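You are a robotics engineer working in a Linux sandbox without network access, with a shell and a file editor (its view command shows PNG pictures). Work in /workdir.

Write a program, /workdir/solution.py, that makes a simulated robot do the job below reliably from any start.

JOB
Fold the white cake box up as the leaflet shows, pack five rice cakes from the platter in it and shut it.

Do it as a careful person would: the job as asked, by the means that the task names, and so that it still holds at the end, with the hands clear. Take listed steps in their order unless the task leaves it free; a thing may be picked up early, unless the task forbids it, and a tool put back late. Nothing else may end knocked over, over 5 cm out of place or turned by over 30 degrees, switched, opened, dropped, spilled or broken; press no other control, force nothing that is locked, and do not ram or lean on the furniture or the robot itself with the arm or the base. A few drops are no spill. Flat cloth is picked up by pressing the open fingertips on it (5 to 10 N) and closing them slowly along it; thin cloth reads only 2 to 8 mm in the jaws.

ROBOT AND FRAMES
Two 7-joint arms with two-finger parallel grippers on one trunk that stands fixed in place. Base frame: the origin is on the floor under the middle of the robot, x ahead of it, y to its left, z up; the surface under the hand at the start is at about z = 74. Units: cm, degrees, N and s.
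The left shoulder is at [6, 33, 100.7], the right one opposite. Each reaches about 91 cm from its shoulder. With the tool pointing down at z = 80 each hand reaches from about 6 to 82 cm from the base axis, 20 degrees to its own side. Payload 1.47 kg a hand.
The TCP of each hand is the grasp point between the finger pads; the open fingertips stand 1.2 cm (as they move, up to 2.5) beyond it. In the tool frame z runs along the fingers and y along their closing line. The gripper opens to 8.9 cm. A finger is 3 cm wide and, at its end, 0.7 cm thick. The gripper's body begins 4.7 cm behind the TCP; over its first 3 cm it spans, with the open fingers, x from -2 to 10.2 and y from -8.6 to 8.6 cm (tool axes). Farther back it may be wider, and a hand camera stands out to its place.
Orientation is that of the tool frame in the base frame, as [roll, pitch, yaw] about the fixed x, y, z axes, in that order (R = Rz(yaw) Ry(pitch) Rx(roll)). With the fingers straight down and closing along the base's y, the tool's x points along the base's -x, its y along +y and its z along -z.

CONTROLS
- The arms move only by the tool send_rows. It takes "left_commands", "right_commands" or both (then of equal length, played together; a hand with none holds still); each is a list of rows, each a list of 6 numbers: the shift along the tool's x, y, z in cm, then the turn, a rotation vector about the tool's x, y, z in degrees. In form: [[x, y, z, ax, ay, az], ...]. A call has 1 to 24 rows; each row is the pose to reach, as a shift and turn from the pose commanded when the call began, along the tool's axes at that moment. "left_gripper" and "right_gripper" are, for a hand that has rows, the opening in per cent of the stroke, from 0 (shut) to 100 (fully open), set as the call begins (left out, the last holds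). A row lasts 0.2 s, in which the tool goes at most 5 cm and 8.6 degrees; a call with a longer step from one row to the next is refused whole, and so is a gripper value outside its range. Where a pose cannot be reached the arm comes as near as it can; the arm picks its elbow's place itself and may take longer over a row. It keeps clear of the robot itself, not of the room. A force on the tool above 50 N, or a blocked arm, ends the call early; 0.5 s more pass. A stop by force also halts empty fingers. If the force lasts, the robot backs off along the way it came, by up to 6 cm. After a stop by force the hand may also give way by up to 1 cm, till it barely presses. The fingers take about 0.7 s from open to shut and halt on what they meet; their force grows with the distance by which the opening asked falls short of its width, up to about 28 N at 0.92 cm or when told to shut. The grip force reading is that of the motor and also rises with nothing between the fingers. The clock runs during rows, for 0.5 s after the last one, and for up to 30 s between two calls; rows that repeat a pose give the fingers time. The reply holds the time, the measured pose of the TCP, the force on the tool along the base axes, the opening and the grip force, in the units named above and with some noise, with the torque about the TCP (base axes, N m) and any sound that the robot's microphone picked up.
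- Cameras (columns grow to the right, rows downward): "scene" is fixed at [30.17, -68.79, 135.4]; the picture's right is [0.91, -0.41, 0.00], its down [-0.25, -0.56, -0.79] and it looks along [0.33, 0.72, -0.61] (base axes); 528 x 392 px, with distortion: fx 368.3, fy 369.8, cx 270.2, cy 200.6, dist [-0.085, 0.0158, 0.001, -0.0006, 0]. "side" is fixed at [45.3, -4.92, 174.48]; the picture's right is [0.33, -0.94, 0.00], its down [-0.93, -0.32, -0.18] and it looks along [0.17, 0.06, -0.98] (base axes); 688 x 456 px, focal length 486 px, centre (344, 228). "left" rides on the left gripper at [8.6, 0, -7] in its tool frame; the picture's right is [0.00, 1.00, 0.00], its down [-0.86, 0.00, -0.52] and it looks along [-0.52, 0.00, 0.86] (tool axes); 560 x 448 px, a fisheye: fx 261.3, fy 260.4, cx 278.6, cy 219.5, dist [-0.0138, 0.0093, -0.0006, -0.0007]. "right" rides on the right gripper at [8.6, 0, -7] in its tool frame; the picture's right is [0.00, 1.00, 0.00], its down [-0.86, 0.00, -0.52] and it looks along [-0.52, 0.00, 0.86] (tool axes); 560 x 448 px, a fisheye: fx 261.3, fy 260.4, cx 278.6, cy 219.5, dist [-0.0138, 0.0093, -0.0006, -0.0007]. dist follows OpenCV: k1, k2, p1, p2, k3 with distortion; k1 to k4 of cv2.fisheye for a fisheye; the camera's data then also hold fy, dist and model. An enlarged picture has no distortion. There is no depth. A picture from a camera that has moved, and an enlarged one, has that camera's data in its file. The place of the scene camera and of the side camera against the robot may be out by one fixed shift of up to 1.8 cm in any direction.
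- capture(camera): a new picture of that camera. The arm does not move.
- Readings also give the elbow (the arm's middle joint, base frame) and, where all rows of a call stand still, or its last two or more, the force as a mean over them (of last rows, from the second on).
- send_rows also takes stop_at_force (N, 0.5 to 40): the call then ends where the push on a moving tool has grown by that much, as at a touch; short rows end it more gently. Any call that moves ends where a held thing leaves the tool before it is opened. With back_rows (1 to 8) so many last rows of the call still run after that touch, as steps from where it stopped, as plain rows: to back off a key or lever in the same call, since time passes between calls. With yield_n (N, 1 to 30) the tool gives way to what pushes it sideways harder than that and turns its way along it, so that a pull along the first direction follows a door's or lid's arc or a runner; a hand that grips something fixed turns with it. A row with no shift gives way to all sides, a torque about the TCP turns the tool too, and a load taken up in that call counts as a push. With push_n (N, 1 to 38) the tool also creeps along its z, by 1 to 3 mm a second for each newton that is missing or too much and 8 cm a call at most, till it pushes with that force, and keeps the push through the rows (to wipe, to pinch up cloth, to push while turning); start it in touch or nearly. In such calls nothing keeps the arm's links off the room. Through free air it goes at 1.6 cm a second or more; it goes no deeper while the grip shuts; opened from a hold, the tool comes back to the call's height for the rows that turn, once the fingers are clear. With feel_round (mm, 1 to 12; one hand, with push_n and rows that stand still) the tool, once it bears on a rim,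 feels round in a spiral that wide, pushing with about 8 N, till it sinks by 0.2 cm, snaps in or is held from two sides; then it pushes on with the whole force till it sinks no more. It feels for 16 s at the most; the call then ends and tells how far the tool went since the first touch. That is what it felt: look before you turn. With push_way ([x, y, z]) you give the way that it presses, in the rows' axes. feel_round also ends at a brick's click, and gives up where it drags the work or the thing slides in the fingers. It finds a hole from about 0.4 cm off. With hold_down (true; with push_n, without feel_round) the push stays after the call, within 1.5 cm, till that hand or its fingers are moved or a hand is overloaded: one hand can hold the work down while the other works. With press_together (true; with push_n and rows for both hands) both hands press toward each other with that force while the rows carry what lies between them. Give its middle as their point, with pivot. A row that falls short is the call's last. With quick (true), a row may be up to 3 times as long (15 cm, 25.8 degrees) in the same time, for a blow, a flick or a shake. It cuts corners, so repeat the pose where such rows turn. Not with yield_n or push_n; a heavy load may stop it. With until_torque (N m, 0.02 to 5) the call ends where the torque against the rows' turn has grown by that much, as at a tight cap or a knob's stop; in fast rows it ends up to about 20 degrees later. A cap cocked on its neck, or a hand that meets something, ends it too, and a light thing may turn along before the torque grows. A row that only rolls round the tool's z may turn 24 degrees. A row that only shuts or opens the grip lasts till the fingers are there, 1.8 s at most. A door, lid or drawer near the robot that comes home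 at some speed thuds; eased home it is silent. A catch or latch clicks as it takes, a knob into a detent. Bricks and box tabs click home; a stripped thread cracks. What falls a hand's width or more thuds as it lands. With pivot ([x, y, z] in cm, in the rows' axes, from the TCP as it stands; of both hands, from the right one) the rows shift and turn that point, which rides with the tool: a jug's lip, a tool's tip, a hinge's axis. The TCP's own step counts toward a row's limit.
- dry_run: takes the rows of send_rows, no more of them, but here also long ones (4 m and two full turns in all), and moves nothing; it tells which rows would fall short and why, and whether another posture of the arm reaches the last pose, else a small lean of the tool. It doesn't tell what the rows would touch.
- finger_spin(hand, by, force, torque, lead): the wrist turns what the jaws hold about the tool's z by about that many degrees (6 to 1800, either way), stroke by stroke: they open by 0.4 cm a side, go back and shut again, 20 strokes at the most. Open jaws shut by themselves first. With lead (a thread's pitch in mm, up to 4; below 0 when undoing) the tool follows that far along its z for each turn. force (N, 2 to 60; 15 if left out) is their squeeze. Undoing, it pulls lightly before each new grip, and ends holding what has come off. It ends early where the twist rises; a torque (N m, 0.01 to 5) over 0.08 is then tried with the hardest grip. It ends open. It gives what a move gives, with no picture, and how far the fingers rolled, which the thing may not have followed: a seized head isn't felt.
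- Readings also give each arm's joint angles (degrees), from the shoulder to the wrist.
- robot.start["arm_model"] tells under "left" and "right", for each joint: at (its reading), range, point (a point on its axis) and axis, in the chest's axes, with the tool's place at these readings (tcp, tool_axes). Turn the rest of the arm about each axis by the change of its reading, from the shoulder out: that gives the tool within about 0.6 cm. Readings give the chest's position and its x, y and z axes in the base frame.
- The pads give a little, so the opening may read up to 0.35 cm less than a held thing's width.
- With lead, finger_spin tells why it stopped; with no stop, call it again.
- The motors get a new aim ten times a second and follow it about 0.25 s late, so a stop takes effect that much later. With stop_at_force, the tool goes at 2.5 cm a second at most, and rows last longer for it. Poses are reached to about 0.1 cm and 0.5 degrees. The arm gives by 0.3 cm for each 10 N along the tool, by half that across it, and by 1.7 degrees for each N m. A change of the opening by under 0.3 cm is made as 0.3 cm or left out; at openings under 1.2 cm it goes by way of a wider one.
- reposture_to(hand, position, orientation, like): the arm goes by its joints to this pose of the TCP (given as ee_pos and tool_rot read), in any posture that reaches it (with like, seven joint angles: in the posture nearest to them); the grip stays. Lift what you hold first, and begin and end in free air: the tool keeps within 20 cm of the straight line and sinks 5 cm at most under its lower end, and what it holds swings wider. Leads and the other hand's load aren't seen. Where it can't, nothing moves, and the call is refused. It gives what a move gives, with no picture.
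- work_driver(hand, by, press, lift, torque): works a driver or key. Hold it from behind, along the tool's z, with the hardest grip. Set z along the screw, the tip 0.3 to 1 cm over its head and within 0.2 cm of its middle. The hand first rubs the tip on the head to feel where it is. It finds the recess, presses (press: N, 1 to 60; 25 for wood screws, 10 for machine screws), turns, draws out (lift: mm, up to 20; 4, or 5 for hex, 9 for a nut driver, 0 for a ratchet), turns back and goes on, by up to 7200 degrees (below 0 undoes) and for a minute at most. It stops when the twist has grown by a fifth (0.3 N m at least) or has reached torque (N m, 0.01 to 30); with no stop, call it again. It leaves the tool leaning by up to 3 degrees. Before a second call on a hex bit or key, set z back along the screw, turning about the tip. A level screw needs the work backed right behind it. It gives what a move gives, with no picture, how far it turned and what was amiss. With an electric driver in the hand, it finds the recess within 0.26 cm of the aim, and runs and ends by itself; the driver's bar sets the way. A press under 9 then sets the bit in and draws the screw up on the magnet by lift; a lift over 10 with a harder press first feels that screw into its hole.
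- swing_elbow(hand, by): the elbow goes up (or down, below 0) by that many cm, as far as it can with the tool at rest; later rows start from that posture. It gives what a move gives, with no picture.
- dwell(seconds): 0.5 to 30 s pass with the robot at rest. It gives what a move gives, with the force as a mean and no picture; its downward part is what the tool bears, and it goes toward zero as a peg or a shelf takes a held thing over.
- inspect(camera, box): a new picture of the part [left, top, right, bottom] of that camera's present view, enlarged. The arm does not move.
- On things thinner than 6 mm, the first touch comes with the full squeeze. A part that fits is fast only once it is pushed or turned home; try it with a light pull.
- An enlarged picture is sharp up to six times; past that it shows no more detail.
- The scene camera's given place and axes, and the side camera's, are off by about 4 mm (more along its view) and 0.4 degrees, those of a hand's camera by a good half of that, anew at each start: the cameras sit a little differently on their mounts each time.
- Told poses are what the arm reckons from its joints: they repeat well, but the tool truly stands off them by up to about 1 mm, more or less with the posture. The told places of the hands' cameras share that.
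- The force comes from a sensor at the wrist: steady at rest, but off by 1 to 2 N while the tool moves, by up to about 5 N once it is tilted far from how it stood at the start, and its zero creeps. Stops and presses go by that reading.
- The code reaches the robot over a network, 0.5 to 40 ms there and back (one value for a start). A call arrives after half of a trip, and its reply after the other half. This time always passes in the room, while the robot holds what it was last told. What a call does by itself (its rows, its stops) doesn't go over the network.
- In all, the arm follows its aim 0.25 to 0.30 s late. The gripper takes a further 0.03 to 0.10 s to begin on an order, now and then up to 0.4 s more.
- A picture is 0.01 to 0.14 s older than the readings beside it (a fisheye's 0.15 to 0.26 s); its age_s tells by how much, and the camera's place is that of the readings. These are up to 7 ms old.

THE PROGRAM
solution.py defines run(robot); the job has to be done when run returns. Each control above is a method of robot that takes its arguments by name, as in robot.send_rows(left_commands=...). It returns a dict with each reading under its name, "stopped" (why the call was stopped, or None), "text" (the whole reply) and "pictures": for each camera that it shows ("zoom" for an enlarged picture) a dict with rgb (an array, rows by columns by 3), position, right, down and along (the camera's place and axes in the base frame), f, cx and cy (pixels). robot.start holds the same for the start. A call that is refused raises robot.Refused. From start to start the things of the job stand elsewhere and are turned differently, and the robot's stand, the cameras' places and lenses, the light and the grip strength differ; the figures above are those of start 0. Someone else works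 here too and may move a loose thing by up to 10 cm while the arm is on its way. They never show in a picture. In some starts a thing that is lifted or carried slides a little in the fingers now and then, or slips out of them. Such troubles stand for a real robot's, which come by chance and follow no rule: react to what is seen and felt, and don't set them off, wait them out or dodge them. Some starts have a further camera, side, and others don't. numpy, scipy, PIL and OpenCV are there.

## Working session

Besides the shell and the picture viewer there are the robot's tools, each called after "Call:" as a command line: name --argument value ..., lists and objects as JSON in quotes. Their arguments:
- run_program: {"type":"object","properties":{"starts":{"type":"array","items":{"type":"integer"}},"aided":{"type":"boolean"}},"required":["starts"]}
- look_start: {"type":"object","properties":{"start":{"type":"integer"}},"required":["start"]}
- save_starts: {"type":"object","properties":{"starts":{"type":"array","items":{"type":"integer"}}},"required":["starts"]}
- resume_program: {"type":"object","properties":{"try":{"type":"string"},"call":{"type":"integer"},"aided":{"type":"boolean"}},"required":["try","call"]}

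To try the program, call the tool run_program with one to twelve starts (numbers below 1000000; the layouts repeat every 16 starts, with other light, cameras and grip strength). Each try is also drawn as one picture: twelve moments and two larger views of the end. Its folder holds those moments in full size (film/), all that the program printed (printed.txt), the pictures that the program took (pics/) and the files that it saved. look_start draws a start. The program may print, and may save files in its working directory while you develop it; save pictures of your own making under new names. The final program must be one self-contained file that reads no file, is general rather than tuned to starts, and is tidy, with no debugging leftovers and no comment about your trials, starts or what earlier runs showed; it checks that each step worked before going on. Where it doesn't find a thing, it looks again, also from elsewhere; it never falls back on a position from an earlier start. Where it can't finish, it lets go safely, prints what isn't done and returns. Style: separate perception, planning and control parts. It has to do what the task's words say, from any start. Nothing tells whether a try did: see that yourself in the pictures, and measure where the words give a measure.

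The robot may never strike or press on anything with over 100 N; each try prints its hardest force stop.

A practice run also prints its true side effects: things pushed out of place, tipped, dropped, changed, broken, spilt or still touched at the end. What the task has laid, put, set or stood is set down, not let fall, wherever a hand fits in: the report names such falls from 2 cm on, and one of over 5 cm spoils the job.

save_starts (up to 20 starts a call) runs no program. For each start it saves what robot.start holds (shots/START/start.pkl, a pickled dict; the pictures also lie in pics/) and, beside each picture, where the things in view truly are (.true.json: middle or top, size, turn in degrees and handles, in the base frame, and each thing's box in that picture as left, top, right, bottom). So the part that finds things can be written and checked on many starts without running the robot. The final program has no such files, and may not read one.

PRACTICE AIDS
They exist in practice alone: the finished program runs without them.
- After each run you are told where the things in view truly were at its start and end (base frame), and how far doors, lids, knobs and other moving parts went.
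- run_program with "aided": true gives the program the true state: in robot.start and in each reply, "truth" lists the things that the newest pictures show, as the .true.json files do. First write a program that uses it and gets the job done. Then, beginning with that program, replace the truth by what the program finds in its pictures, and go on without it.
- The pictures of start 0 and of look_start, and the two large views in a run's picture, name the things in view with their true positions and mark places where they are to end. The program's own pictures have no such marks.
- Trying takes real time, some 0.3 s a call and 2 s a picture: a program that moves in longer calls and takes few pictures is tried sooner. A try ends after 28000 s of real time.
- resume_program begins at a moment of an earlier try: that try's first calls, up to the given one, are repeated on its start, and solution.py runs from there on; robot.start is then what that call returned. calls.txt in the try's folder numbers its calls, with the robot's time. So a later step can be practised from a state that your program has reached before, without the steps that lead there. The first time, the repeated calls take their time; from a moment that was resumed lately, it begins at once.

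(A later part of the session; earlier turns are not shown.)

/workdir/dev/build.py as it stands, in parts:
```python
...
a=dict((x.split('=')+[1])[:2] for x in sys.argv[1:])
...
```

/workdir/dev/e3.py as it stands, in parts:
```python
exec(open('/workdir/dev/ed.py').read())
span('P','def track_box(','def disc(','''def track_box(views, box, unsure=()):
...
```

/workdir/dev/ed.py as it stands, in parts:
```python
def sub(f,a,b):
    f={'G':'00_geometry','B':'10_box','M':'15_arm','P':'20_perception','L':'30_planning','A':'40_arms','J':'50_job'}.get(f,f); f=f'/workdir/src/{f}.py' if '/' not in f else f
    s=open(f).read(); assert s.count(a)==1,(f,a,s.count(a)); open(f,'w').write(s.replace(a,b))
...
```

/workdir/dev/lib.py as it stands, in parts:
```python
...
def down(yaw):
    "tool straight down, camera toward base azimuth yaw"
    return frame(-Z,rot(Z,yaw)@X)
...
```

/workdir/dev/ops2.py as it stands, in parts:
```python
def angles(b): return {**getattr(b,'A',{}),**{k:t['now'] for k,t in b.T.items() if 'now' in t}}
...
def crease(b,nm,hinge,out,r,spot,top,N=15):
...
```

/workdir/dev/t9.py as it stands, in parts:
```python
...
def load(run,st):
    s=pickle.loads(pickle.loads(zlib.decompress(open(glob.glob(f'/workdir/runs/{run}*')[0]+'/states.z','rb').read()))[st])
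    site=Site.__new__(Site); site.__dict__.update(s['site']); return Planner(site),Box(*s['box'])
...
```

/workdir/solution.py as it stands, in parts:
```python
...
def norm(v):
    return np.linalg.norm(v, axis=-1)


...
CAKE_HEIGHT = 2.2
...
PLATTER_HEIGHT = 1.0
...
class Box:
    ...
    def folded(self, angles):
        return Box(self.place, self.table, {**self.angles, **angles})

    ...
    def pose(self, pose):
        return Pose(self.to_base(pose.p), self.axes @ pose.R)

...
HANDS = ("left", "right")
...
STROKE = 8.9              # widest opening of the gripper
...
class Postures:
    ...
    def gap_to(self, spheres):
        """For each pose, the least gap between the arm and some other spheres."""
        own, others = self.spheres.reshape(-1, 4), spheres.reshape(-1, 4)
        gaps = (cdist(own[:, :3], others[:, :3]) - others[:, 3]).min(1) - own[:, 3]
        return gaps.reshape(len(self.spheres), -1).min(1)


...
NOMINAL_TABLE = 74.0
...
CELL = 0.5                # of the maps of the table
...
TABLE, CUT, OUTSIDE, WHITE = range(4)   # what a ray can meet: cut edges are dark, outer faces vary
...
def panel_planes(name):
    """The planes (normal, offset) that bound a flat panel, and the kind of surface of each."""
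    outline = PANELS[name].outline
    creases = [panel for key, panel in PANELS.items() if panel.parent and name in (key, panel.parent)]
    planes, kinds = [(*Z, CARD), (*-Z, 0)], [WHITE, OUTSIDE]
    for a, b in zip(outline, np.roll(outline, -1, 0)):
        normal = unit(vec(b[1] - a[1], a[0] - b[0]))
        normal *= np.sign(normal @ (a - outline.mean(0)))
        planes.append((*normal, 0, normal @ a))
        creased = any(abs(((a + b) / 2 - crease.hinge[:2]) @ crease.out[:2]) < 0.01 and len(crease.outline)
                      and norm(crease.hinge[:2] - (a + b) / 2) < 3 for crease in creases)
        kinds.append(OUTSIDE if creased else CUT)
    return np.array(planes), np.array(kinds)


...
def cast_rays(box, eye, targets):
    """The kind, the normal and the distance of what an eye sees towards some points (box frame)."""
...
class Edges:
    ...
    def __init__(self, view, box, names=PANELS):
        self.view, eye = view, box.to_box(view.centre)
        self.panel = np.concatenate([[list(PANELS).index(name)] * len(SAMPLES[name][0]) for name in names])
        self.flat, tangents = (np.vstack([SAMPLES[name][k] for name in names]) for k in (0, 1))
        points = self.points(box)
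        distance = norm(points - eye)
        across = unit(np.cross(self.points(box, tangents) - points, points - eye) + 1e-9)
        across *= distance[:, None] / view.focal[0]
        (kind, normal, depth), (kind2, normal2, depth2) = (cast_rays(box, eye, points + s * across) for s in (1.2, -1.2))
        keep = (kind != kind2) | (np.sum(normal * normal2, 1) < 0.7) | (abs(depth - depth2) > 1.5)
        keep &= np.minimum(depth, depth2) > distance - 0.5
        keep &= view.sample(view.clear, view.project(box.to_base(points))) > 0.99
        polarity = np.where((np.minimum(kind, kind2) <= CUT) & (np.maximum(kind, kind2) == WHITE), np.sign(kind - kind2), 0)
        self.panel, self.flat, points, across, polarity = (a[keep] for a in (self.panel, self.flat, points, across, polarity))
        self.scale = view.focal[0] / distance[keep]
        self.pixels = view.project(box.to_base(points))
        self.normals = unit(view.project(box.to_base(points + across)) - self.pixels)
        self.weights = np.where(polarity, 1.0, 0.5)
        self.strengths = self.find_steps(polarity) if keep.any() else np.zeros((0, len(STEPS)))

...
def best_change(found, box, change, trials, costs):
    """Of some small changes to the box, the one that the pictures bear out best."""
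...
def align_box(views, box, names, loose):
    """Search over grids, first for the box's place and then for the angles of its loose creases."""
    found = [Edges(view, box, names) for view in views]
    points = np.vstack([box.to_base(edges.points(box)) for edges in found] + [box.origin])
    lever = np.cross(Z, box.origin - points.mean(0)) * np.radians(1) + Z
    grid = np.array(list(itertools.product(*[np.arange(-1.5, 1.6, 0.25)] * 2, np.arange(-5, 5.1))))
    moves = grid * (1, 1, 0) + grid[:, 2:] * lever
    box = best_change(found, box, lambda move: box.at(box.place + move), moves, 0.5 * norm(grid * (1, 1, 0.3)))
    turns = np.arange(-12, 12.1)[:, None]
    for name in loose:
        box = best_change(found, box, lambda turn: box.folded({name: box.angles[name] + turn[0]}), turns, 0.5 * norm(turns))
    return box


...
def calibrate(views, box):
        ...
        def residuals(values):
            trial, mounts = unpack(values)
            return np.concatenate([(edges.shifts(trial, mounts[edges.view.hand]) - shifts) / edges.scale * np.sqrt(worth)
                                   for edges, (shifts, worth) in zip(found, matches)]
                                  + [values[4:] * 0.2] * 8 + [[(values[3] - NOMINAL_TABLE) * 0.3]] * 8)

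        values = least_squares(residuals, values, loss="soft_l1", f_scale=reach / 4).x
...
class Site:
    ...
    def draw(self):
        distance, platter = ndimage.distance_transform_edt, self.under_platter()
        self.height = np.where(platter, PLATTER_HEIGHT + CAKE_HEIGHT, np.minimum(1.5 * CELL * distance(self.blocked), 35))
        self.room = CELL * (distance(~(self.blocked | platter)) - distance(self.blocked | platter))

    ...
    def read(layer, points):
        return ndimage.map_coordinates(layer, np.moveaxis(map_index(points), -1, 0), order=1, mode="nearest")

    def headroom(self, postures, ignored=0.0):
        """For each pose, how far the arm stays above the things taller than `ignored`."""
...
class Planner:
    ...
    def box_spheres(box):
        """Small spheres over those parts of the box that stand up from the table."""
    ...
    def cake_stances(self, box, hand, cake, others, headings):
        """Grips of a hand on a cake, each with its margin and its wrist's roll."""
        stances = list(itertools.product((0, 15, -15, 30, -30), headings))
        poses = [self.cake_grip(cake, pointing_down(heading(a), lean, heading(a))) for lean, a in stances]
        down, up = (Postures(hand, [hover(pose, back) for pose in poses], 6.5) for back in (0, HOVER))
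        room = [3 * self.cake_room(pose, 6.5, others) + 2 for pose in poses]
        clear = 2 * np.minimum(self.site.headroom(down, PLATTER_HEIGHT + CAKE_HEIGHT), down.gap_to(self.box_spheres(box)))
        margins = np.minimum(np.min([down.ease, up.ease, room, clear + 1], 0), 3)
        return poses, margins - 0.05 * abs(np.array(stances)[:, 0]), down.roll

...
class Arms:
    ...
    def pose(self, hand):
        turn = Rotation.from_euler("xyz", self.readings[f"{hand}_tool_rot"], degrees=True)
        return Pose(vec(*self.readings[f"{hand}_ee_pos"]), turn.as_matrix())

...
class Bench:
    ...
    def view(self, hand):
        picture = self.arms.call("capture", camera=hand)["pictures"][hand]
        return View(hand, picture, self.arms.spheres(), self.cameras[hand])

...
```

```bash
cd /workdir && cat src/15_arm.py src/40_arms.py; cat dev/build.py; cat dev/sum.sh
```

```text
# ======================================================================================
# Model of the arms
# ======================================================================================

HANDS = ("left", "right")
OTHER = {"left": "right", "right": "left"}
SHOULDER = {"left": vec(6, 33, 100.7), "right": vec(6, -33, 100.7)}
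UPPER_ARM, FOREARM, WRIST_OFFSET, HAND_LENGTH = 29.77, 35.12, 7.6, 24.7
STROKE = 8.9              # widest opening of the gripper
FINGER_WIDTH, FINGER_THICKNESS = 3.0, 0.62


def finger_reach(opening):
    """How far the fingertips stand beyond the TCP."""
    return float(np.interp(opening, [0, 1.5, 3, 4.5, 6, 7.5, 8.9], [2.43, 2.52, 2.5, 2.37, 2.13, 1.77, 1.27]))


def pointing_down(camera, lean=0.0, towards=X):
    """Tool axes: fingers down, the camera on the given side, the wrist leaning some way."""
    upright = np.column_stack([camera, np.cross(-Z, camera), -Z])
    return rotation(np.cross(Z, towards) * lean) @ upright


def tips_at(point, R, opening=0.0):
    """The pose that puts the middle between the fingertips at a point."""
    return Pose(point - R[:, 2] * finger_reach(opening), R)


def pad_at(point, R, opening, side):
    """The pose that puts the end of the pad of the finger on the given side at a point."""
    return tips_at(point - R[:, 1] * np.sign(R[:, 1] @ side) * opening / 2, R, opening)


def lowest_at(point, R):
    """The pose that puts the lowest part of the shut fingertips at a point."""
    corner = vec(FINGER_WIDTH / 2, FINGER_THICKNESS, 0) * np.sign(np.round(R[2], 2))
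    return tips_at(point + R @ corner, R)


def hand_spheres(opening):
    """Spheres (x, y, z, radius) that fill the gripper and its camera, in the tool frame."""
    tip, half = finger_reach(opening), opening / 2
    one_side = [(x, half + 0.31, tip - z, 0.6) for z in (0.6, 1.9, 3.3) for x in (-1, 1)]
    one_side += [(0, half + 1, tip - 2.8, 1), (0, 2.6 + 0.44 * opening, tip - 4.6, 1.1),
                 (0, 4 + 0.38 * opening, tip - 6.4, 1.2), (0, 2.6, -7.4, 2.8), (0, 2, -10, 3.4),
                 (0, 1.8, -13, 3.7), (-4.2, 2.2, -10, 2.1)]
    return np.vstack([one_side, np.multiply(one_side, (1, -1, 1, 1)), [(8.8, 0, -7.9, 2.2), (5, 0, -11, 2)]])


class Postures:
    """How an arm stands, elbow up, at each of some tool poses."""

    def __init__(self, hand, poses, opening=0.0):
        p, R = np.array([pose.p for pose in poses]), np.array([pose.R for pose in poses])
        shoulder, fingers, camera = SHOULDER[hand], R[:, :, 2], R[:, :, 0]

        def dot(a, b):
            return np.sum(a * b, -1, keepdims=True)

        top = p - HAND_LENGTH * fingers
        forearm = unit(top - shoulder)
        for _ in range(4):
            outward = unit(forearm - fingers * dot(forearm, fingers))
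            wrist = top - WRIST_OFFSET * outward
            stretch = norm(wrist - shoulder)[:, None]
            line = (wrist - shoulder) / stretch
            up = unit(Z - line * line[:, 2:])
            span = np.minimum(stretch, UPPER_ARM + FOREARM - 0.1)
            foot = (span ** 2 + UPPER_ARM ** 2 - FOREARM ** 2) / (2 * span)
            self.elbow = shoulder + line * foot + up * np.sqrt(np.maximum(UPPER_ARM ** 2 - foot ** 2, 0))
            chord = unit(wrist - self.elbow)
            forearm = 0.975 * chord - 0.221 * np.cross(np.cross(line, up), chord)
        self.roll = np.degrees(np.arctan2(-dot(np.cross(outward, camera), fingers), dot(outward, camera)))[:, 0]
        self.stretch = stretch[:, 0]
        self.ease = np.minimum((64.5 - self.stretch) * 0.7, (170 - abs(self.roll)) / 8)

        def limb(a, b, count, radius):
            centres = np.linspace(a, b, count, axis=1)
            return np.concatenate([centres, np.full((len(p), count, 1), radius)], -1)

        gripper = np.tile(hand_spheres(opening), (len(p), 1, 1))
        gripper[..., :3] = p[:, None] + gripper[..., :3] @ R.transpose(0, 2, 1)
        self.spheres = np.concatenate([gripper, limb(top, p - 15 * fingers, 4, 4.5), limb(wrist, top, 3, 5),
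                                       limb(wrist - 34.25 * forearm, wrist, 10, 5)], 1)

    def gap_to(self, spheres):
        """For each pose, the least gap between the arm and some other spheres."""
        own, others = self.spheres.reshape(-1, 4), spheres.reshape(-1, 4)
        gaps = (cdist(own[:, :3], others[:, :3]) - others[:, 3]).min(1) - own[:, 3]
        return gaps.reshape(len(self.spheres), -1).min(1)


# ======================================================================================
# Control of the arms
# ======================================================================================

MAX_ROWS = 24
ARM_STIFFNESS = 30        # N for each cm that a hand is pressed down


class Arms:
    """Sends the hands along paths of poses and keeps the robot's latest readings."""

    def __init__(self, robot):
        self.robot, self.readings = robot, dict(robot.start)
        self.aim = {hand: self.pose(hand) for hand in HANDS}
        self.clicks = 0
        self.holder = None    # the hand that holds the box down
        self.carrier = None   # the hand that holds a cake

    def call(self, control, **arguments):
        try:
            reply = getattr(self.robot, control)(**arguments)
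        except self.robot.Refused as refusal:
            raise Setback(f"{control} was refused: {refusal}") from refusal
        self.readings.update(reply)
        self.clicks += sum(line.count("click") for line in reply["text"].splitlines() if "heard" in line)
        return reply

    def pose(self, hand):
        turn = Rotation.from_euler("xyz", self.readings[f"{hand}_tool_rot"], degrees=True)
        return Pose(vec(*self.readings[f"{hand}_ee_pos"]), turn.as_matrix())

    def force(self, hand):
        return vec(*self.readings[f"{hand}_wrist_force"])

    def opening(self, hand):
        return self.readings[f"{hand}_gripper_width"]

    def roll(self, hand):
        return self.readings[f"{hand}_joint angles"][6] * (1 if hand == "left" else -1)

    def posture(self, hand):
        return Postures(hand, [self.pose(hand)], self.opening(hand))

    def spheres(self):
        return np.vstack([self.posture(hand).spheres[0] for hand in HANDS])

    def rows(self, paths, step, turn):
        """Paths of equal length cut into rows, each with a pose for every moving hand."""
        rows, last = [], self.aim
        for poses in zip(*paths.values()):
            goal = dict(zip(paths, poses))
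            shifts = {hand: goal[hand].p - last[hand].p for hand in paths}
            turns = {hand: rotation_vector(goal[hand].R @ last[hand].R.T) for hand in paths}
            count = 1 + int(max(max(norm(shifts[hand]) / step, norm(turns[hand]) / turn) for hand in paths))
            for share in np.arange(1, count + 1) / count:
                rows.append({hand: Pose(last[hand].p + share * shifts[hand],
                                        rotation(share * turns[hand]) @ last[hand].R) for hand in paths})
            last = goal
        return rows

    def send(self, rows, openings, options):
        arguments = {f"{hand}_gripper": float(np.clip(100 * width / STROKE, 0, 100)) for hand, width in openings.items()}
        for hand in rows[0]:
            p, R = self.aim[hand]
            arguments[f"{hand}_commands"] = [
                [*((row[hand].p - p) @ R).tolist(), *rotation_vector(R.T @ row[hand].R).tolist()] for row in rows]
        return self.call("send_rows", **arguments, **options)

    def move(self, paths, step=3.0, turn=7.0, openings=None, **options):
        """Play the hands' paths together.  Gives False if a touch ended them early."""
        rows, openings, restarts = self.rows(paths, step, turn), openings or {}, 0
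        while rows:
            batch, rows = rows[:MAX_ROWS], rows[MAX_ROWS:]
            reply = self.send(batch, openings, options)
            stopped, short = reply["stopped"], "out of reach" in reply["text"]
            aimed = dict(self.aim)
            self.aim.update({hand: self.pose(hand) for hand in (HANDS if stopped else paths)} if stopped or short else batch[-1])
            if stopped and "left the tool" in stopped and restarts < 4:     # also said of card that is only touched
                if self.holder not in (None, *paths):
                    self.move({self.holder: [aimed[self.holder]] * 3}, 0.4)
                done = int(re.search(r"row (\d+)|$", stopped).group(1) or 1) - 1
                rows, restarts = batch[min(done, len(batch) - 1):] + rows, restarts + 1
            elif stopped and "as much as was asked" in stopped:
                return False
            elif stopped:
                raise Setback(stopped)
            elif short and any(self.misses(hand, batch[-1][hand]) for hand in paths):
                raise Setback("a pose is out of reach")
            else:
                openings = {}
            if rows and (stopped or short):
                rows = self.rows({hand: [row[hand] for row in rows] for hand in paths}, step + 0.1, turn + 0.1)
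        return True

    def misses(self, hand, goal):
        pose = self.pose(hand)
        return norm(pose.p - goal.p) > 1.0 or norm(rotation_vector(pose.R @ goal.R.T)) > 4

    def grip(self, hand, opening):
        self.move({hand: [self.aim[hand]] * 3}, openings={hand: opening})

    def grip_softly(self, hand, width, squash):
        """Close on a soft thing of some width in short steps, until it is squashed by about that much."""
        for _ in range(8):
            if self.opening(hand) > width - squash + 0.16:
                self.send([{hand: self.aim[hand]}], {hand: min(self.opening(hand) - 0.32, width + 0.07)}, {})
                self.wait(0.5)
                self.aim[hand] = self.pose(hand)

    def travel(self, hand, poses, opening=None):
        """Go through free air with the elbow up, and come to rest."""
        elbow, wanted = vec(*self.readings[f"{hand}_elbow"]), self.posture(hand).elbow[0]
        if norm(wanted - elbow) > 2.5 and wanted[2] - elbow[2] > 0.3:
            self.call("swing_elbow", hand=hand, by=float(max(1.0, wanted[2] - elbow[2])))
            self.aim[hand] = self.pose(hand)
        self.move({hand: poses + poses[-1:]}, 4.0, 8.3, {} if opening is None else {hand: opening})
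        self.aim[hand] = self.pose(hand)

    def press(self, hand, force):
        """Lower a hand that hovers just over something until it presses with about that force."""
        start, free, self.holder = self.pose(hand), self.force(hand), hand
        lack = force
        for _ in range(6):
            self.move({hand: [self.aim[hand].shifted(-Z * lack / ARM_STIFFNESS)] * 3}, 0.4)
            lack = force - (self.force(hand) - free)[2]
            if lack < 0.17 * force or start.p[2] - self.pose(hand).p[2] > 1.5:
                break
        if lack > 0.4 * force:
            raise Setback("the holding finger finds nothing to press on")

    def withdraw(self, hand, distance=HOVER):
        """Rise a little, then draw back along the fingers."""
        risen = hover(self.aim[hand], 0.7).shifted(Z * 1.0)
        self.holder = None if hand == self.holder else self.holder
        self.move({hand: [risen] + [hover(risen, distance - 1.7)] * 2})
        self.aim[hand] = self.pose(hand)

    def wait(self, seconds):
        self.call("dwell", seconds=seconds)
"""build.py [final] [resume=RUN:STEP] [last=N] [retry=0] [extra=file]"""
import sys,glob,pickle,zlib,base64
a=dict((x.split('=')+[1])[:2] for x in sys.argv[1:])
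s='\n\n'.join(open(f).read().rstrip('\n')+'\n' for f in sorted(glob.glob('/workdir/src/*.py')))
if 'final' not in a:
    R=''
    if 'resume' in a:
        r,st=a['resume'].split(':'); d=sorted(glob.glob(f'/workdir/runs/{r}*'))[0]
        b=pickle.loads(zlib.decompress(open(d+'/states.z','rb').read()))[int(st)]; R=base64.b64encode(zlib.compress(b)).decode()
        print('resume',d.split('/')[-1],'call',pickle.loads(b)['n'])
    s+=f"\nRESUME={R!r}\nLAST={a.get('last',99)}\nRETRY={a.get('retry',1)}\n"+open('/workdir/dev/dbg.py').read()
    if 'extra' in a: s+=open(a['extra']).read()
compile(s,'solution.py','exec'); open('/workdir/solution.py','w').write(s)
#!/bin/bash
# short summary of the last N runs
for d in $(ls -d runs/* | tail -${1:-1}); do echo "## $d"; grep -E "SETBACK|REFUSED|Error|passed its limit|=== step" $d/log.txt | cut -c1-150 | awk '/=== step/{s=$4; next} {print "st" s, $0}' | head -${2:-14}; done
```

```bash
cd /workdir && awk 'length>120{print FILENAME": "FNR": "length}' src/*.py; python3 -m pyflakes --version 2>&1 | head -1; ls shots/0/pics | head; python3 - <<'E'
import json,glob
f=sorted(glob.glob('/workdir/shots/0/pics/*scene*.true.json'))[0]
d=json.load(open(f))
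print(json.dumps(d)[:2500])
E
ls runs | tail -5; ls $(ls -d runs/* | tail -1)
```

```text
src/20_perception.py: 181: 121
src/20_perception.py: 185: 124
src/20_perception.py: 186: 126
src/20_perception.py: 251: 124
src/20_perception.py: 333: 121
src/20_perception.py: 442: 122
src/30_planning.py: 438: 122
src/40_arms.py: 62: 121
src/40_arms.py: 77: 129
python3.13: No module named pyflakes
000_left.json
000_left.png
000_left.true.json
000_right.json
000_right.png
000_right.true.json
000_scene.json
000_scene.png
000_scene.true.json
000_side.json
{"time_s": 0.0, "things": [{"name": "white cake box", "centre": [65.1, -12.0, 74.1], "size": [17.3, 16.3, 0.3], "yaw": 126.0, "tilt": 0, "foot_top_z": [74.0, 74.3], "box": [261, 201, 354, 265]}, {"name": "rice cake", "centre": [62.5, 15.6, 76.1], "size": [4.4, 4.4, 2.2], "yaw": -145.0, "tilt": 0, "foot_top_z": [75.0, 77.1], "box": [248, 163, 263, 175]}, {"name": "white cake box inside", "top": [64.9, -12.1, 74.3], "size": [14.6, 12.6], "yaw": 126.0}, {"name": "rice cake", "centre": [70.6, 16.1, 76.1], "size": [4.4, 4.4, 2.2], "yaw": -78.0, "tilt": 0, "foot_top_z": [75.0, 77.1], "box": [273, 156, 287, 168]}, {"name": "rice cake", "centre": [59.5, 23.1, 76.1], "size": [4.4, 4.4, 2.2], "yaw": 148.0, "tilt": 0, "foot_top_z": [75.0, 77.1], "box": [230, 153, 244, 164]}, {"name": "rice cake", "centre": [72.6, 24.0, 76.1], "size": [4.4, 4.4, 2.2], "yaw": -11.0, "tilt": 0, "foot_top_z": [75.0, 77.1], "box": [268, 143, 282, 154]}, {"name": "rice cake", "centre": [65.8, 28.3, 76.1], "size": [4.4, 4.4, 2.2], "yaw": 56.0, "tilt": 0, "foot_top_z": [75.0, 77.1]}, {"name": "white cake box right back ear", "centre": [50.0, -9.3, 74.1], "handles": [[48.6, -10.8, 74.1]], "moves": "turns", "axis": [-0.59, 0.81, 0.0], "pivot": [52.2, -7.6, 74.1], "now":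 0.0, "shut_open": [90.0, 0.0], "box": [236, 230, 261, 251]}, {"name": "white cake box right lid wing", "centre": [42.2, -16.2, 74.1], "handles": [[40.5, -15.7, 74.1]], "moves": "turns", "axis": [0.81, 0.59, 0.0], "pivot": [43.5, -17.5, 74.1], "now": 0.0, "shut_open": [90.0, 0.0], "box": [203, 252, 250, 296]}, {"name": "white cake box back wall", "centre": [56.5, -18.2, 74.1], "moves": "turns", "axis": [-0.59, 0.81, 0.0], "pivot": [58.4, -16.8, 74.1], "now": -0.0, "shut_open": [90.0, 0.0], "box": [250, 237, 328, 280]}, {"name": "white cake box right side", "centre": [58.6, -3.1, 74.1], "moves": "turns", "axis": [0.81, 0.59, 0.0], "pivot": [60.0, -5.0, 74.1], "now": -0.0, "shut_open": [90.0, 0.0], "box": [245, 195, 291, 237]}, {"name": "white cake box lid", "centre": [48.3, -24.1, 74.1], "moves": "turns", "axis": [-0.59, 0.81, 0.0], "pivot": [54.6, -19.6, 74.1], "now": 0.0, "shut_open": [90.0, 0.0], "box": [211, 251, 318, 335]}, {"name": "platter", "centre": [66.2, 21.4, 74.5], "size": [23.0, 23.0, 1.0], "yaw": -32.0, "tilt": 0, "foot_top_z": [74.0, 75.0], "box": [222, 141, 297, 183]}, {"name": "white cake box lid flap", "centre": [40.6, -29.8, 74.1], "handles": [[39.6, -30.5, 74.1]], "moves": "turns", "axis": [-0.59, 0.81, 0.0],
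069_start118
069_start124
069_start129
069_start136
069_start22
calls.txt
film
film.png
log.txt
looks.pkl
pics
printed.txt
solution.py
states.z
```

View /workdir/pics/leaf.png

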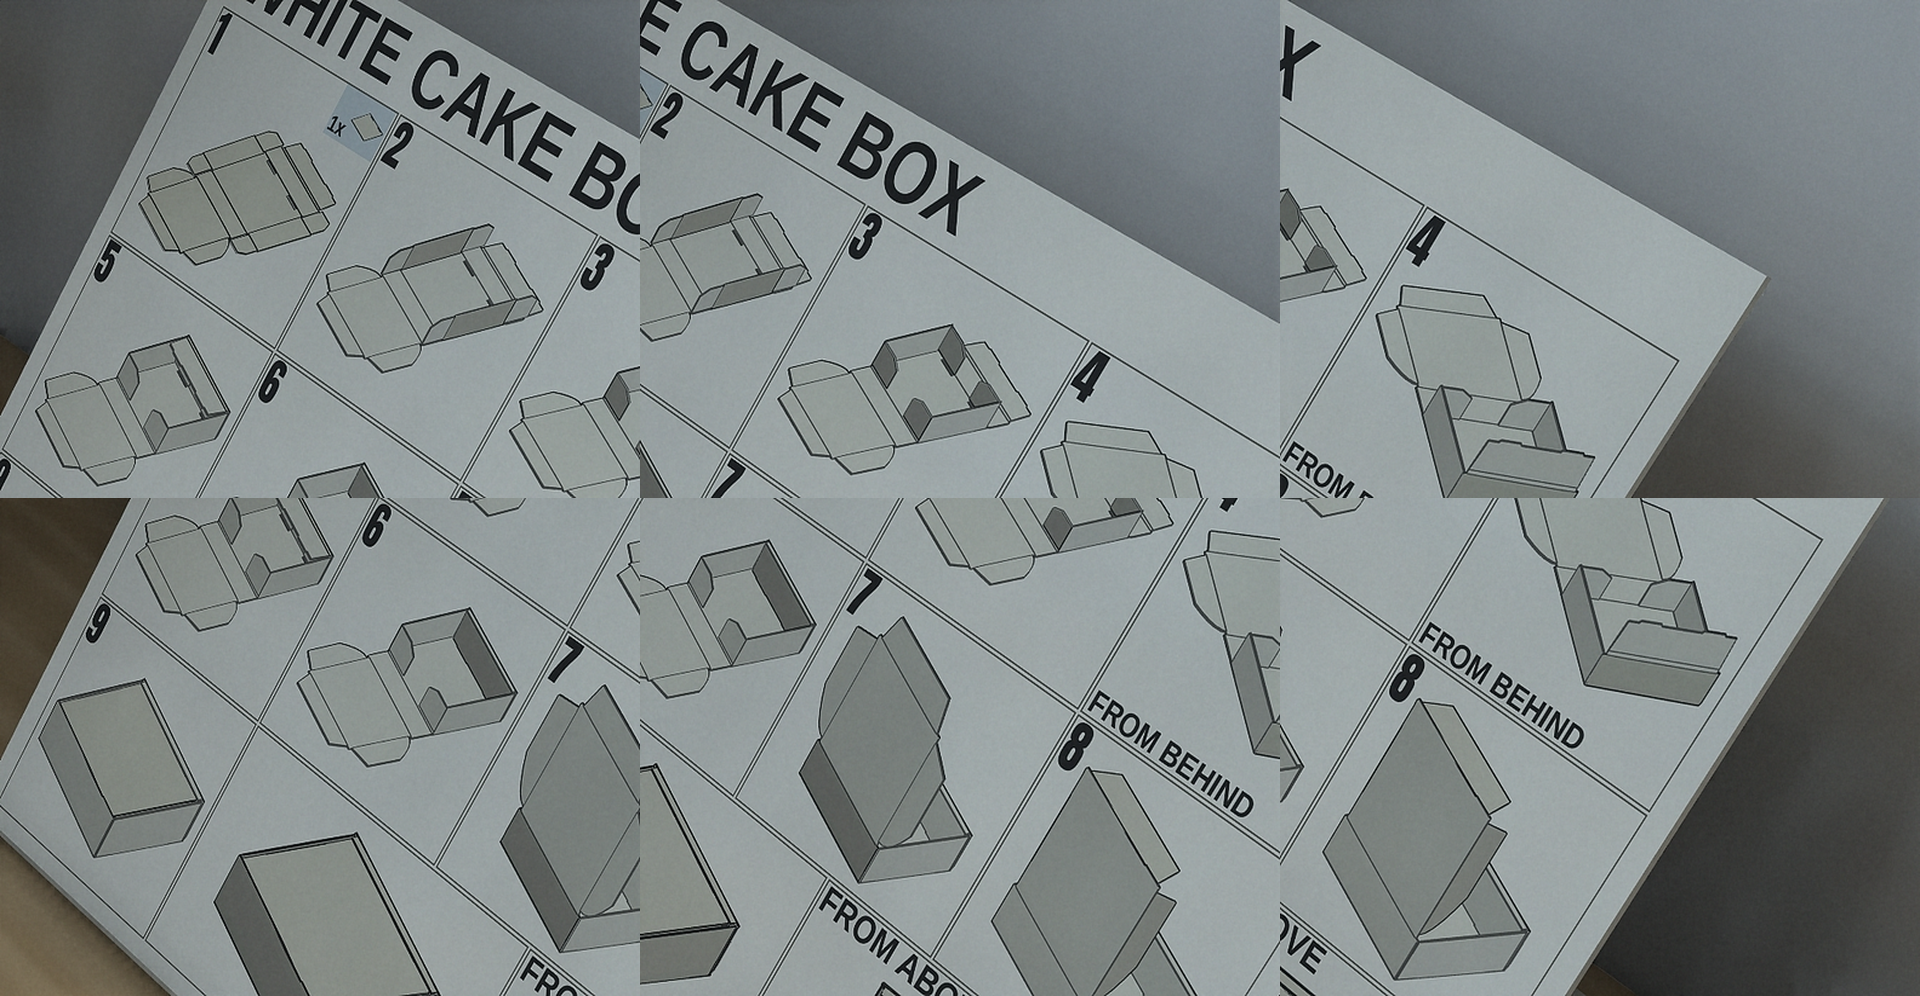

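```bash
cd /workdir && cat dev/ed.py && cat dev/dbg.py && python3 - <<'E'
exec(open('dev/ed.py').read())
sub(P,'''        (kind, normal, depth), (kind2, normal2, depth2) = (cast_rays(box, eye, points + s * across) for s in (1.2, -1.2))
''','''        kind, normal, depth = cast_rays(box, eye, points + 1.2 * across)
        kind2, normal2, depth2 = cast_rays(box, eye, points - 1.2 * across)
''')
sub(P,'''        polarity = np.where((np.minimum(kind, kind2) <= CUT) & (np.maximum(kind, kind2) == WHITE), np.sign(kind - kind2), 0)
        self.panel, self.flat, points, across, polarity = (a[keep] for a in (self.panel, self.flat, points, across, polarity))
''','''        contrast = (np.minimum(kind, kind2) <= CUT) & (np.maximum(kind, kind2) == WHITE)
        polarity = (np.sign(kind - kind2) * contrast)[keep]
        self.panel, self.flat, points, across = (values[keep] for values in (self.panel, self.flat, points, across))
''')
sub(P,'''        box = best_change(found, box, lambda turn: box.folded({name: box.angles[name] + turn[0]}), turns, 0.5 * norm(turns))
''','''        box = best_change(found, box, lambda turn: box.folded({name: box.angles[name] + turn[0]}),
                          turns, 0.5 * norm(turns))
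''')
sub(P,'''            return np.concatenate([(edges.shifts(trial, mounts[edges.view.hand]) - shifts) / edges.scale * np.sqrt(worth)
                                   for edges, (shifts, worth) in zip(found, matches)]
                                  + [values[4:] * 0.2] * 8 + [[(values[3] - NOMINAL_TABLE) * 0.3]] * 8)
''','''            misfits = [(edges.shifts(trial, mounts[edges.view.hand]) - shifts) / edges.scale * np.sqrt(worth)
                       for edges, (shifts, worth) in zip(found, matches)]
            return np.concatenate(misfits + [values[4:] * 0.2, [(values[3] - NOMINAL_TABLE) * 0.3]] * 8)
''')
sub(P,'''        self.height = np.where(platter, PLATTER_HEIGHT + CAKE_HEIGHT, np.minimum(1.5 * CELL * distance(self.blocked), 35))
''','''        heaps = np.minimum(1.5 * CELL * distance(self.blocked), 35)
        self.height = np.where(platter, PLATTER_HEIGHT + CAKE_HEIGHT, heaps)
''')
sub(P,'''creased = any(abs(((a + b) / 2 - crease.hinge[:2]) @ crease.out[:2]) < 0.01 and len(crease.outline)
''','''creased = any(abs(((a + b) / 2 - crease.hinge[:2]) @ crease.out[:2]) < 0.01
''')
sub(L,'''        clear = 2 * np.minimum(self.site.headroom(down, PLATTER_HEIGHT + CAKE_HEIGHT), down.gap_to(self.box_spheres(box)))
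        margins = np.minimum(np.min([down.ease, up.ease, room, clear + 1], 0), 3)
''','''        gaps = np.minimum(self.site.headroom(down, PLATTER_HEIGHT + CAKE_HEIGHT), down.gap_to(self.box_spheres(box)))
        margins = np.minimum(np.min([down.ease, up.ease, room, 2 * gaps + 1], 0), 3)
''')
sub(A,'''        arguments = {f"{hand}_gripper": float(np.clip(100 * width / STROKE, 0, 100)) for hand, width in openings.items()}
''','''        arguments = {f"{hand}_gripper": float(np.clip(width / STROKE, 0, 1) * 100) for hand, width in openings.items()}
''')
sub(A,'''            aimed = dict(self.aim)
            self.aim.update({hand: self.pose(hand) for hand in (HANDS if stopped else paths)} if stopped or short else batch[-1])
''','''            aimed, halted = dict(self.aim), HANDS if stopped else paths if short else ()
            self.aim.update({**batch[-1], **{hand: self.pose(hand) for hand in halted}})
''')
E
awk 'length>120{print FILENAME": "FNR": "length}' src/*.py; python3 dev/build.py final; wc solution.py; cp -r src src_v1
```

```text
def sub(f,a,b):
    f={'G':'00_geometry','B':'10_box','M':'15_arm','P':'20_perception','L':'30_planning','A':'40_arms','J':'50_job'}.get(f,f); f=f'/workdir/src/{f}.py' if '/' not in f else f
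    s=open(f).read(); assert s.count(a)==1,(f,a,s.count(a)); open(f,'w').write(s.replace(a,b))
def span(f,a,b,new):
    f={'G':'00_geometry','B':'10_box','M':'15_arm','P':'20_perception','L':'30_planning','A':'40_arms','J':'50_job'}.get(f,f); f=f'/workdir/src/{f}.py' if '/' not in f else f
    s=open(f).read(); assert s.count(a)==1,(f,a,s.count(a)); i=s.index(a); j=s.index(b,i+len(a)) if b else len(s); open(f,'w').write(s[:i]+new+s[j:])


# ---------------------------------------------------------------- development harness
import pickle, time, base64, zlib, traceback
np.set_printoptions(suppress=True, linewidth=200, precision=2)
DBG = dict(n=0, T={}, fresh={}, looks=[], log=open('log.txt', 'w'), cakes=[])
SD = {1: 'right', -1: 'left'}
TN = {'front': 'front wall', 'top': 'wall top', 'inner': 'inner wall', 'back': 'back wall', 'lid': 'lid', 'flap': 'lid flap'}
for s_ in SD:
    TN['side', s_] = SD[s_] + ' side'; TN['wing', s_] = SD[s_] + ' lid wing'
    TN['ear', s_, 1] = SD[s_] + ' back ear'; TN['ear', s_, -1] = SD[s_] + ' front ear'
def log(*a): print(f"[{DBG['n']}]", *a, file=DBG['log'], flush=True)
def note(r):
    if r.get('truth'):
        for t in r['truth']:
            k = t['name'].replace('white cake box', '').strip() or 'box'; DBG['T'][k] = t; DBG['fresh'][k] = DBG['n']
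        c = [t['centre'] for t in r['truth'] if t['name'] == 'rice cake']
        if c: DBG['cakes'] = c
def tang(): return {k: DBG['T'][v]['now'] for k, v in TN.items() if 'now' in DBG['T'].get(v, {})}
def short(k): return k if isinstance(k, str) else k[0][0] + ''.join('+-'[x < 0] for x in k[1:])
def angs(a): return ' '.join(f"{short(k)}={v:.0f}" for k, v in a.items() if abs(v) > 2)
def chg():
    a = tang(); o = DBG.get('old', {}); DBG['old'] = {k: v if abs(v - o.get(k, 0)) > 1.5 else o.get(k, 0) for k, v in a.items()}
    t = DBG['T'].get('box', {}).get('tilt', 0)
    return ' '.join(f"{short(k)}={v:.0f}" for k, v in a.items() if abs(v - o.get(k, 0)) > 1.5) + (f' TILT {t}' if t else '')
_call = Arms.call
def call(self, control, **kw):
    try: r = _call(self, control, **kw)
    except Setback as e: log('REFUSED', e); raise
    DBG['n'] += 1; note(r)
    ex = [l for l in r['text'].split('\n') if not l.startswith(('clock', 'left_', 'right_', 'chest', 'truth')) and 'joints allow' not in l and 'so far' not in l]
    if control in ('send_rows', 'dwell'):
        hs = [h for h in HANDS if h + '_commands' in kw or control == 'dwell']; B = JOB.box
        f = sys._getframe(1); st = []
        while f: st.append(f.f_code.co_name); f = f.f_back
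        log('   ', '<'.join([x for x in st if x not in ('send', 'move', 'run', '<module>', 'follow', 'call', 'attempt')][:2]), *[f"{h[0]} p{B.to_box(self.pose(h).p) if B else ''} F{(self.force(h) @ B.axes).round(1) if B else ''} w{self.opening(h)}/{self.readings[h + '_grasp_force']}" for h in hs], *(['H%.0f' % self.force(self.holder)[2]] if self.holder and self.holder not in hs else []), chg(), '!! ' + ' | '.join(ex)[:200] if ex else '')
    return r
Arms.call = call
_view = View.__init__
def view_init(self, hand, picture, spheres, mount):
    _view(self, hand, picture, spheres, mount)
    B = JOB.box
    DBG['looks'].append(dict(n=DBG['n'], hand=hand, pic={k: v for k, v in picture.items() if k != 'rgb'}, spheres=spheres, mount=mount.mount, white=mount.white, step=DBG.get('step'),
        place=B and B.place, table=B and B.table, angles=B and dict(B.angles), unsure=set(JOB.unsure), tbox=DBG['T'].get('box'), tang=tang(), cakes=DBG['cakes'], platter=DBG['T'].get('platter')))
View.__init__ = view_init
def err():
    t = DBG['T'].get('box'); B = JOB.box
    return '' if not t or not B else f"err {np.r_[B.place[:2] - t['centre'][:2], wrap(B.place[2] - t['yaw'])].round(1)} true {t['centre']} {t['yaw']} tilt {t['tilt']}"
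_fit = fit_box
def fit_box(*a, **k):
    r = _fit(*a, **k); DBG.setdefault('fits', []).append('%.2f/%.0f' % r[1:]); return r
def wrapm(cls, name, after):
    old = getattr(cls, name)
    def new(self, *a, **k):
        r = old(self, *a, **k); after(self, r, *a, **k); return r
    setattr(cls, name, new)
wrapm(Job, 'locate', lambda s, r, *a, **k: log('  look moved %.2f' % r, *DBG.pop('fits', ''), s.box.place, err()))
_lf = likeliest_fold
def likeliest_fold(*a):
    r = _lf(*a); log('  fold', angs({k: r[0].angles[k] for k in a[2][0]}), 'clear %.0f' % r[1], 'true', angs({k: v for k, v in tang().items() if k in a[2][0]})); return r
_ch = cake_in_hand
def cake_in_hand(*a):
    r = _ch(*a); log('  in hand', r); return r
_fc = find_cakes
def find_cakes(v, *a):
    r = _fc(v, *a); log('  cakes', v.hand, *[c[:2].round(1) for c in r], 'err', *['%.1f' % min([norm(c[:2] - t[:2]) for t in DBG['cakes']] + [99]) for c in r]); return r
_si = Setback.__init__
def si(self, *a):
    _si(self, *a); log('SETBACK', *a, DBG.pop('fits', ''))
Setback.__init__ = si
wrapm(Planner, 'choose_team', lambda s, r, *a: log('  team', r.hand, getattr(r.task, 'name', ''), '%.1f' % r.margin))
wrapm(Planner, 'routes', lambda s, r, *a: log('  route gap', [(h, len(p)) for h, p in r]))
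import sys
def state(job): return dict(cameras={h: tuple(c) for h, c in job.cameras.items()}, box=job.box and (job.box.place, job.box.table, job.box.angles), unsure=job.unsure, packed=job.packed, clicks=job.arms.clicks, aim={h: tuple(p) for h, p in job.arms.aim.items()}, site=job.planner and job.planner.site.__dict__)
def run(robot):
    global JOB
    job = JOB = Job(robot); note(robot.start); first = 0
    if RESUME:
        s = pickle.loads(zlib.decompress(base64.b64decode(RESUME))); first = s['step']; DBG['n'] = s['n']
        job.cameras, job.unsure, job.packed, job.arms.clicks = {h: Calibration(*c) for h, c in s['cameras'].items()} if 'cameras' in s else {h: Calibration(m, np.ones(3)) for h, m in s['mounts'].items()}, s['unsure'], s['packed'], s['clicks']; job.box = Box(*s['box'])
        site = Site.__new__(Site); site.__dict__.update(s['site']); job.planner = Planner(site)
    steps = plan_steps(job)
    if 'experiment' in globals(): steps = [None] * first + [Step('experiment', partial(experiment, job), None)] + (steps[first + 1:] if globals().get('GO_ON') else [])
    t0 = time.time(); states = {}
    try:
        for i, step in list(enumerate(steps))[first:LAST]:
            name = step.name
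            DBG['step'] = i; states[i] = pickle.dumps(dict(state(job), step=i, n=DBG['n'])); log('=== step', i, name)
            if RETRY and step.done:
                if not attempt(job, step): print('FAILED', i, name); break
            else: step.action()
            log('=== done', i, err(), 'belief', angs(job.box.angles), 'true', angs(tang()), 'clicks', job.arms.clicks)
        else: states[i + 1] = pickle.dumps(dict(state(job), step=i + 1, n=DBG['n']))
        if LAST > 90: attempt(job, Step('away', job.stand_clear, job.hands_clear))
    except Exception as e:
        print('step', i, name, 'call', DBG['n'], repr(e)[:200]); log(traceback.format_exc())
    print('calls', DBG['n'], 'real %.0f s' % (time.time() - t0), 'clicks', job.arms.clicks, angs(tang()))
    pickle.dump(DBG['looks'], open('looks.pkl', 'wb')); open('states.z', 'wb').write(zlib.compress(pickle.dumps(states)))
src/20_perception.py: 181: 121
src/20_perception.py: 185: 124
src/20_perception.py: 186: 126
src/20_perception.py: 251: 124
src/20_perception.py: 333: 121
src/20_perception.py: 442: 122
src/30_planning.py: 438: 122
src/40_arms.py: 62: 121
src/40_arms.py: 77: 129
 1950 10871 92229 solution.pyTraceback (most recent call last):
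  File "<stdin>", line 2, in <module>
NameError: name 'P' is not defined
```

```bash
cd /workdir && echo "G,B,M,P,L,A,J='GBMPLAJ'" >> dev/ed.py && python3 - <<'E'
exec(open('dev/ed.py').read())
sub(P,'''        (kind, normal, depth), (kind2, normal2, depth2) = (cast_rays(box, eye, points + s * across) for s in (1.2, -1.2))
''','''        kind, normal, depth = cast_rays(box, eye, points + 1.2 * across)
        kind2, normal2, depth2 = cast_rays(box, eye, points - 1.2 * across)
''')
sub(P,'''        polarity = np.where((np.minimum(kind, kind2) <= CUT) & (np.maximum(kind, kind2) == WHITE), np.sign(kind - kind2), 0)
        self.panel, self.flat, points, across, polarity = (a[keep] for a in (self.panel, self.flat, points, across, polarity))
''','''        contrast = (np.minimum(kind, kind2) <= CUT) & (np.maximum(kind, kind2) == WHITE)
        polarity = (np.sign(kind - kind2) * contrast)[keep]
        self.panel, self.flat, points, across = (values[keep] for values in (self.panel, self.flat, points, across))
''')
sub(P,'''        box = best_change(found, box, lambda turn: box.folded({name: box.angles[name] + turn[0]}), turns, 0.5 * norm(turns))
''','''        box = best_change(found, box, lambda turn: box.folded({name: box.angles[name] + turn[0]}),
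                          turns, 0.5 * norm(turns))
''')
sub(P,'''            return np.concatenate([(edges.shifts(trial, mounts[edges.view.hand]) - shifts) / edges.scale * np.sqrt(worth)
                                   for edges, (shifts, worth) in zip(found, matches)]
                                  + [values[4:] * 0.2] * 8 + [[(values[3] - NOMINAL_TABLE) * 0.3]] * 8)
''','''            misfits = [(edges.shifts(trial, mounts[edges.view.hand]) - shifts) / edges.scale * np.sqrt(worth)
                       for edges, (shifts, worth) in zip(found, matches)]
            return np.concatenate(misfits + [values[4:] * 0.2, [(values[3] - NOMINAL_TABLE) * 0.3]] * 8)
''')
sub(P,'''        self.height = np.where(platter, PLATTER_HEIGHT + CAKE_HEIGHT, np.minimum(1.5 * CELL * distance(self.blocked), 35))
''','''        heaps = np.minimum(1.5 * CELL * distance(self.blocked), 35)
        self.height = np.where(platter, PLATTER_HEIGHT + CAKE_HEIGHT, heaps)
''')
sub(P,'''creased = any(abs(((a + b) / 2 - crease.hinge[:2]) @ crease.out[:2]) < 0.01 and len(crease.outline)
''','''creased = any(abs(((a + b) / 2 - crease.hinge[:2]) @ crease.out[:2]) < 0.01
''')
sub(L,'''        clear = 2 * np.minimum(self.site.headroom(down, PLATTER_HEIGHT + CAKE_HEIGHT), down.gap_to(self.box_spheres(box)))
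        margins = np.minimum(np.min([down.ease, up.ease, room, clear + 1], 0), 3)
''','''        gaps = np.minimum(self.site.headroom(down, PLATTER_HEIGHT + CAKE_HEIGHT), down.gap_to(self.box_spheres(box)))
        margins = np.minimum(np.min([down.ease, up.ease, room, 2 * gaps + 1], 0), 3)
''')
sub(A,'''        arguments = {f"{hand}_gripper": float(np.clip(100 * width / STROKE, 0, 100)) for hand, width in openings.items()}
''','''        arguments = {f"{hand}_gripper": float(np.clip(width / STROKE, 0, 1) * 100) for hand, width in openings.items()}
''')
sub(A,'''            aimed = dict(self.aim)
            self.aim.update({hand: self.pose(hand) for hand in (HANDS if stopped else paths)} if stopped or short else batch[-1])
''','''            aimed, halted = dict(self.aim), HANDS if stopped else paths if short else ()
            self.aim.update({**batch[-1], **{hand: self.pose(hand) for hand in halted}})
''')
E
awk 'length>120{print FILENAME": "FNR": "length}' src/*.py; python3 dev/build.py final; wc solution.py; rm -rf src_v1; cp -r src src_v1; cp solution.py solution_v1.py
```

```text
 1954 10877 92280 solution.py
```

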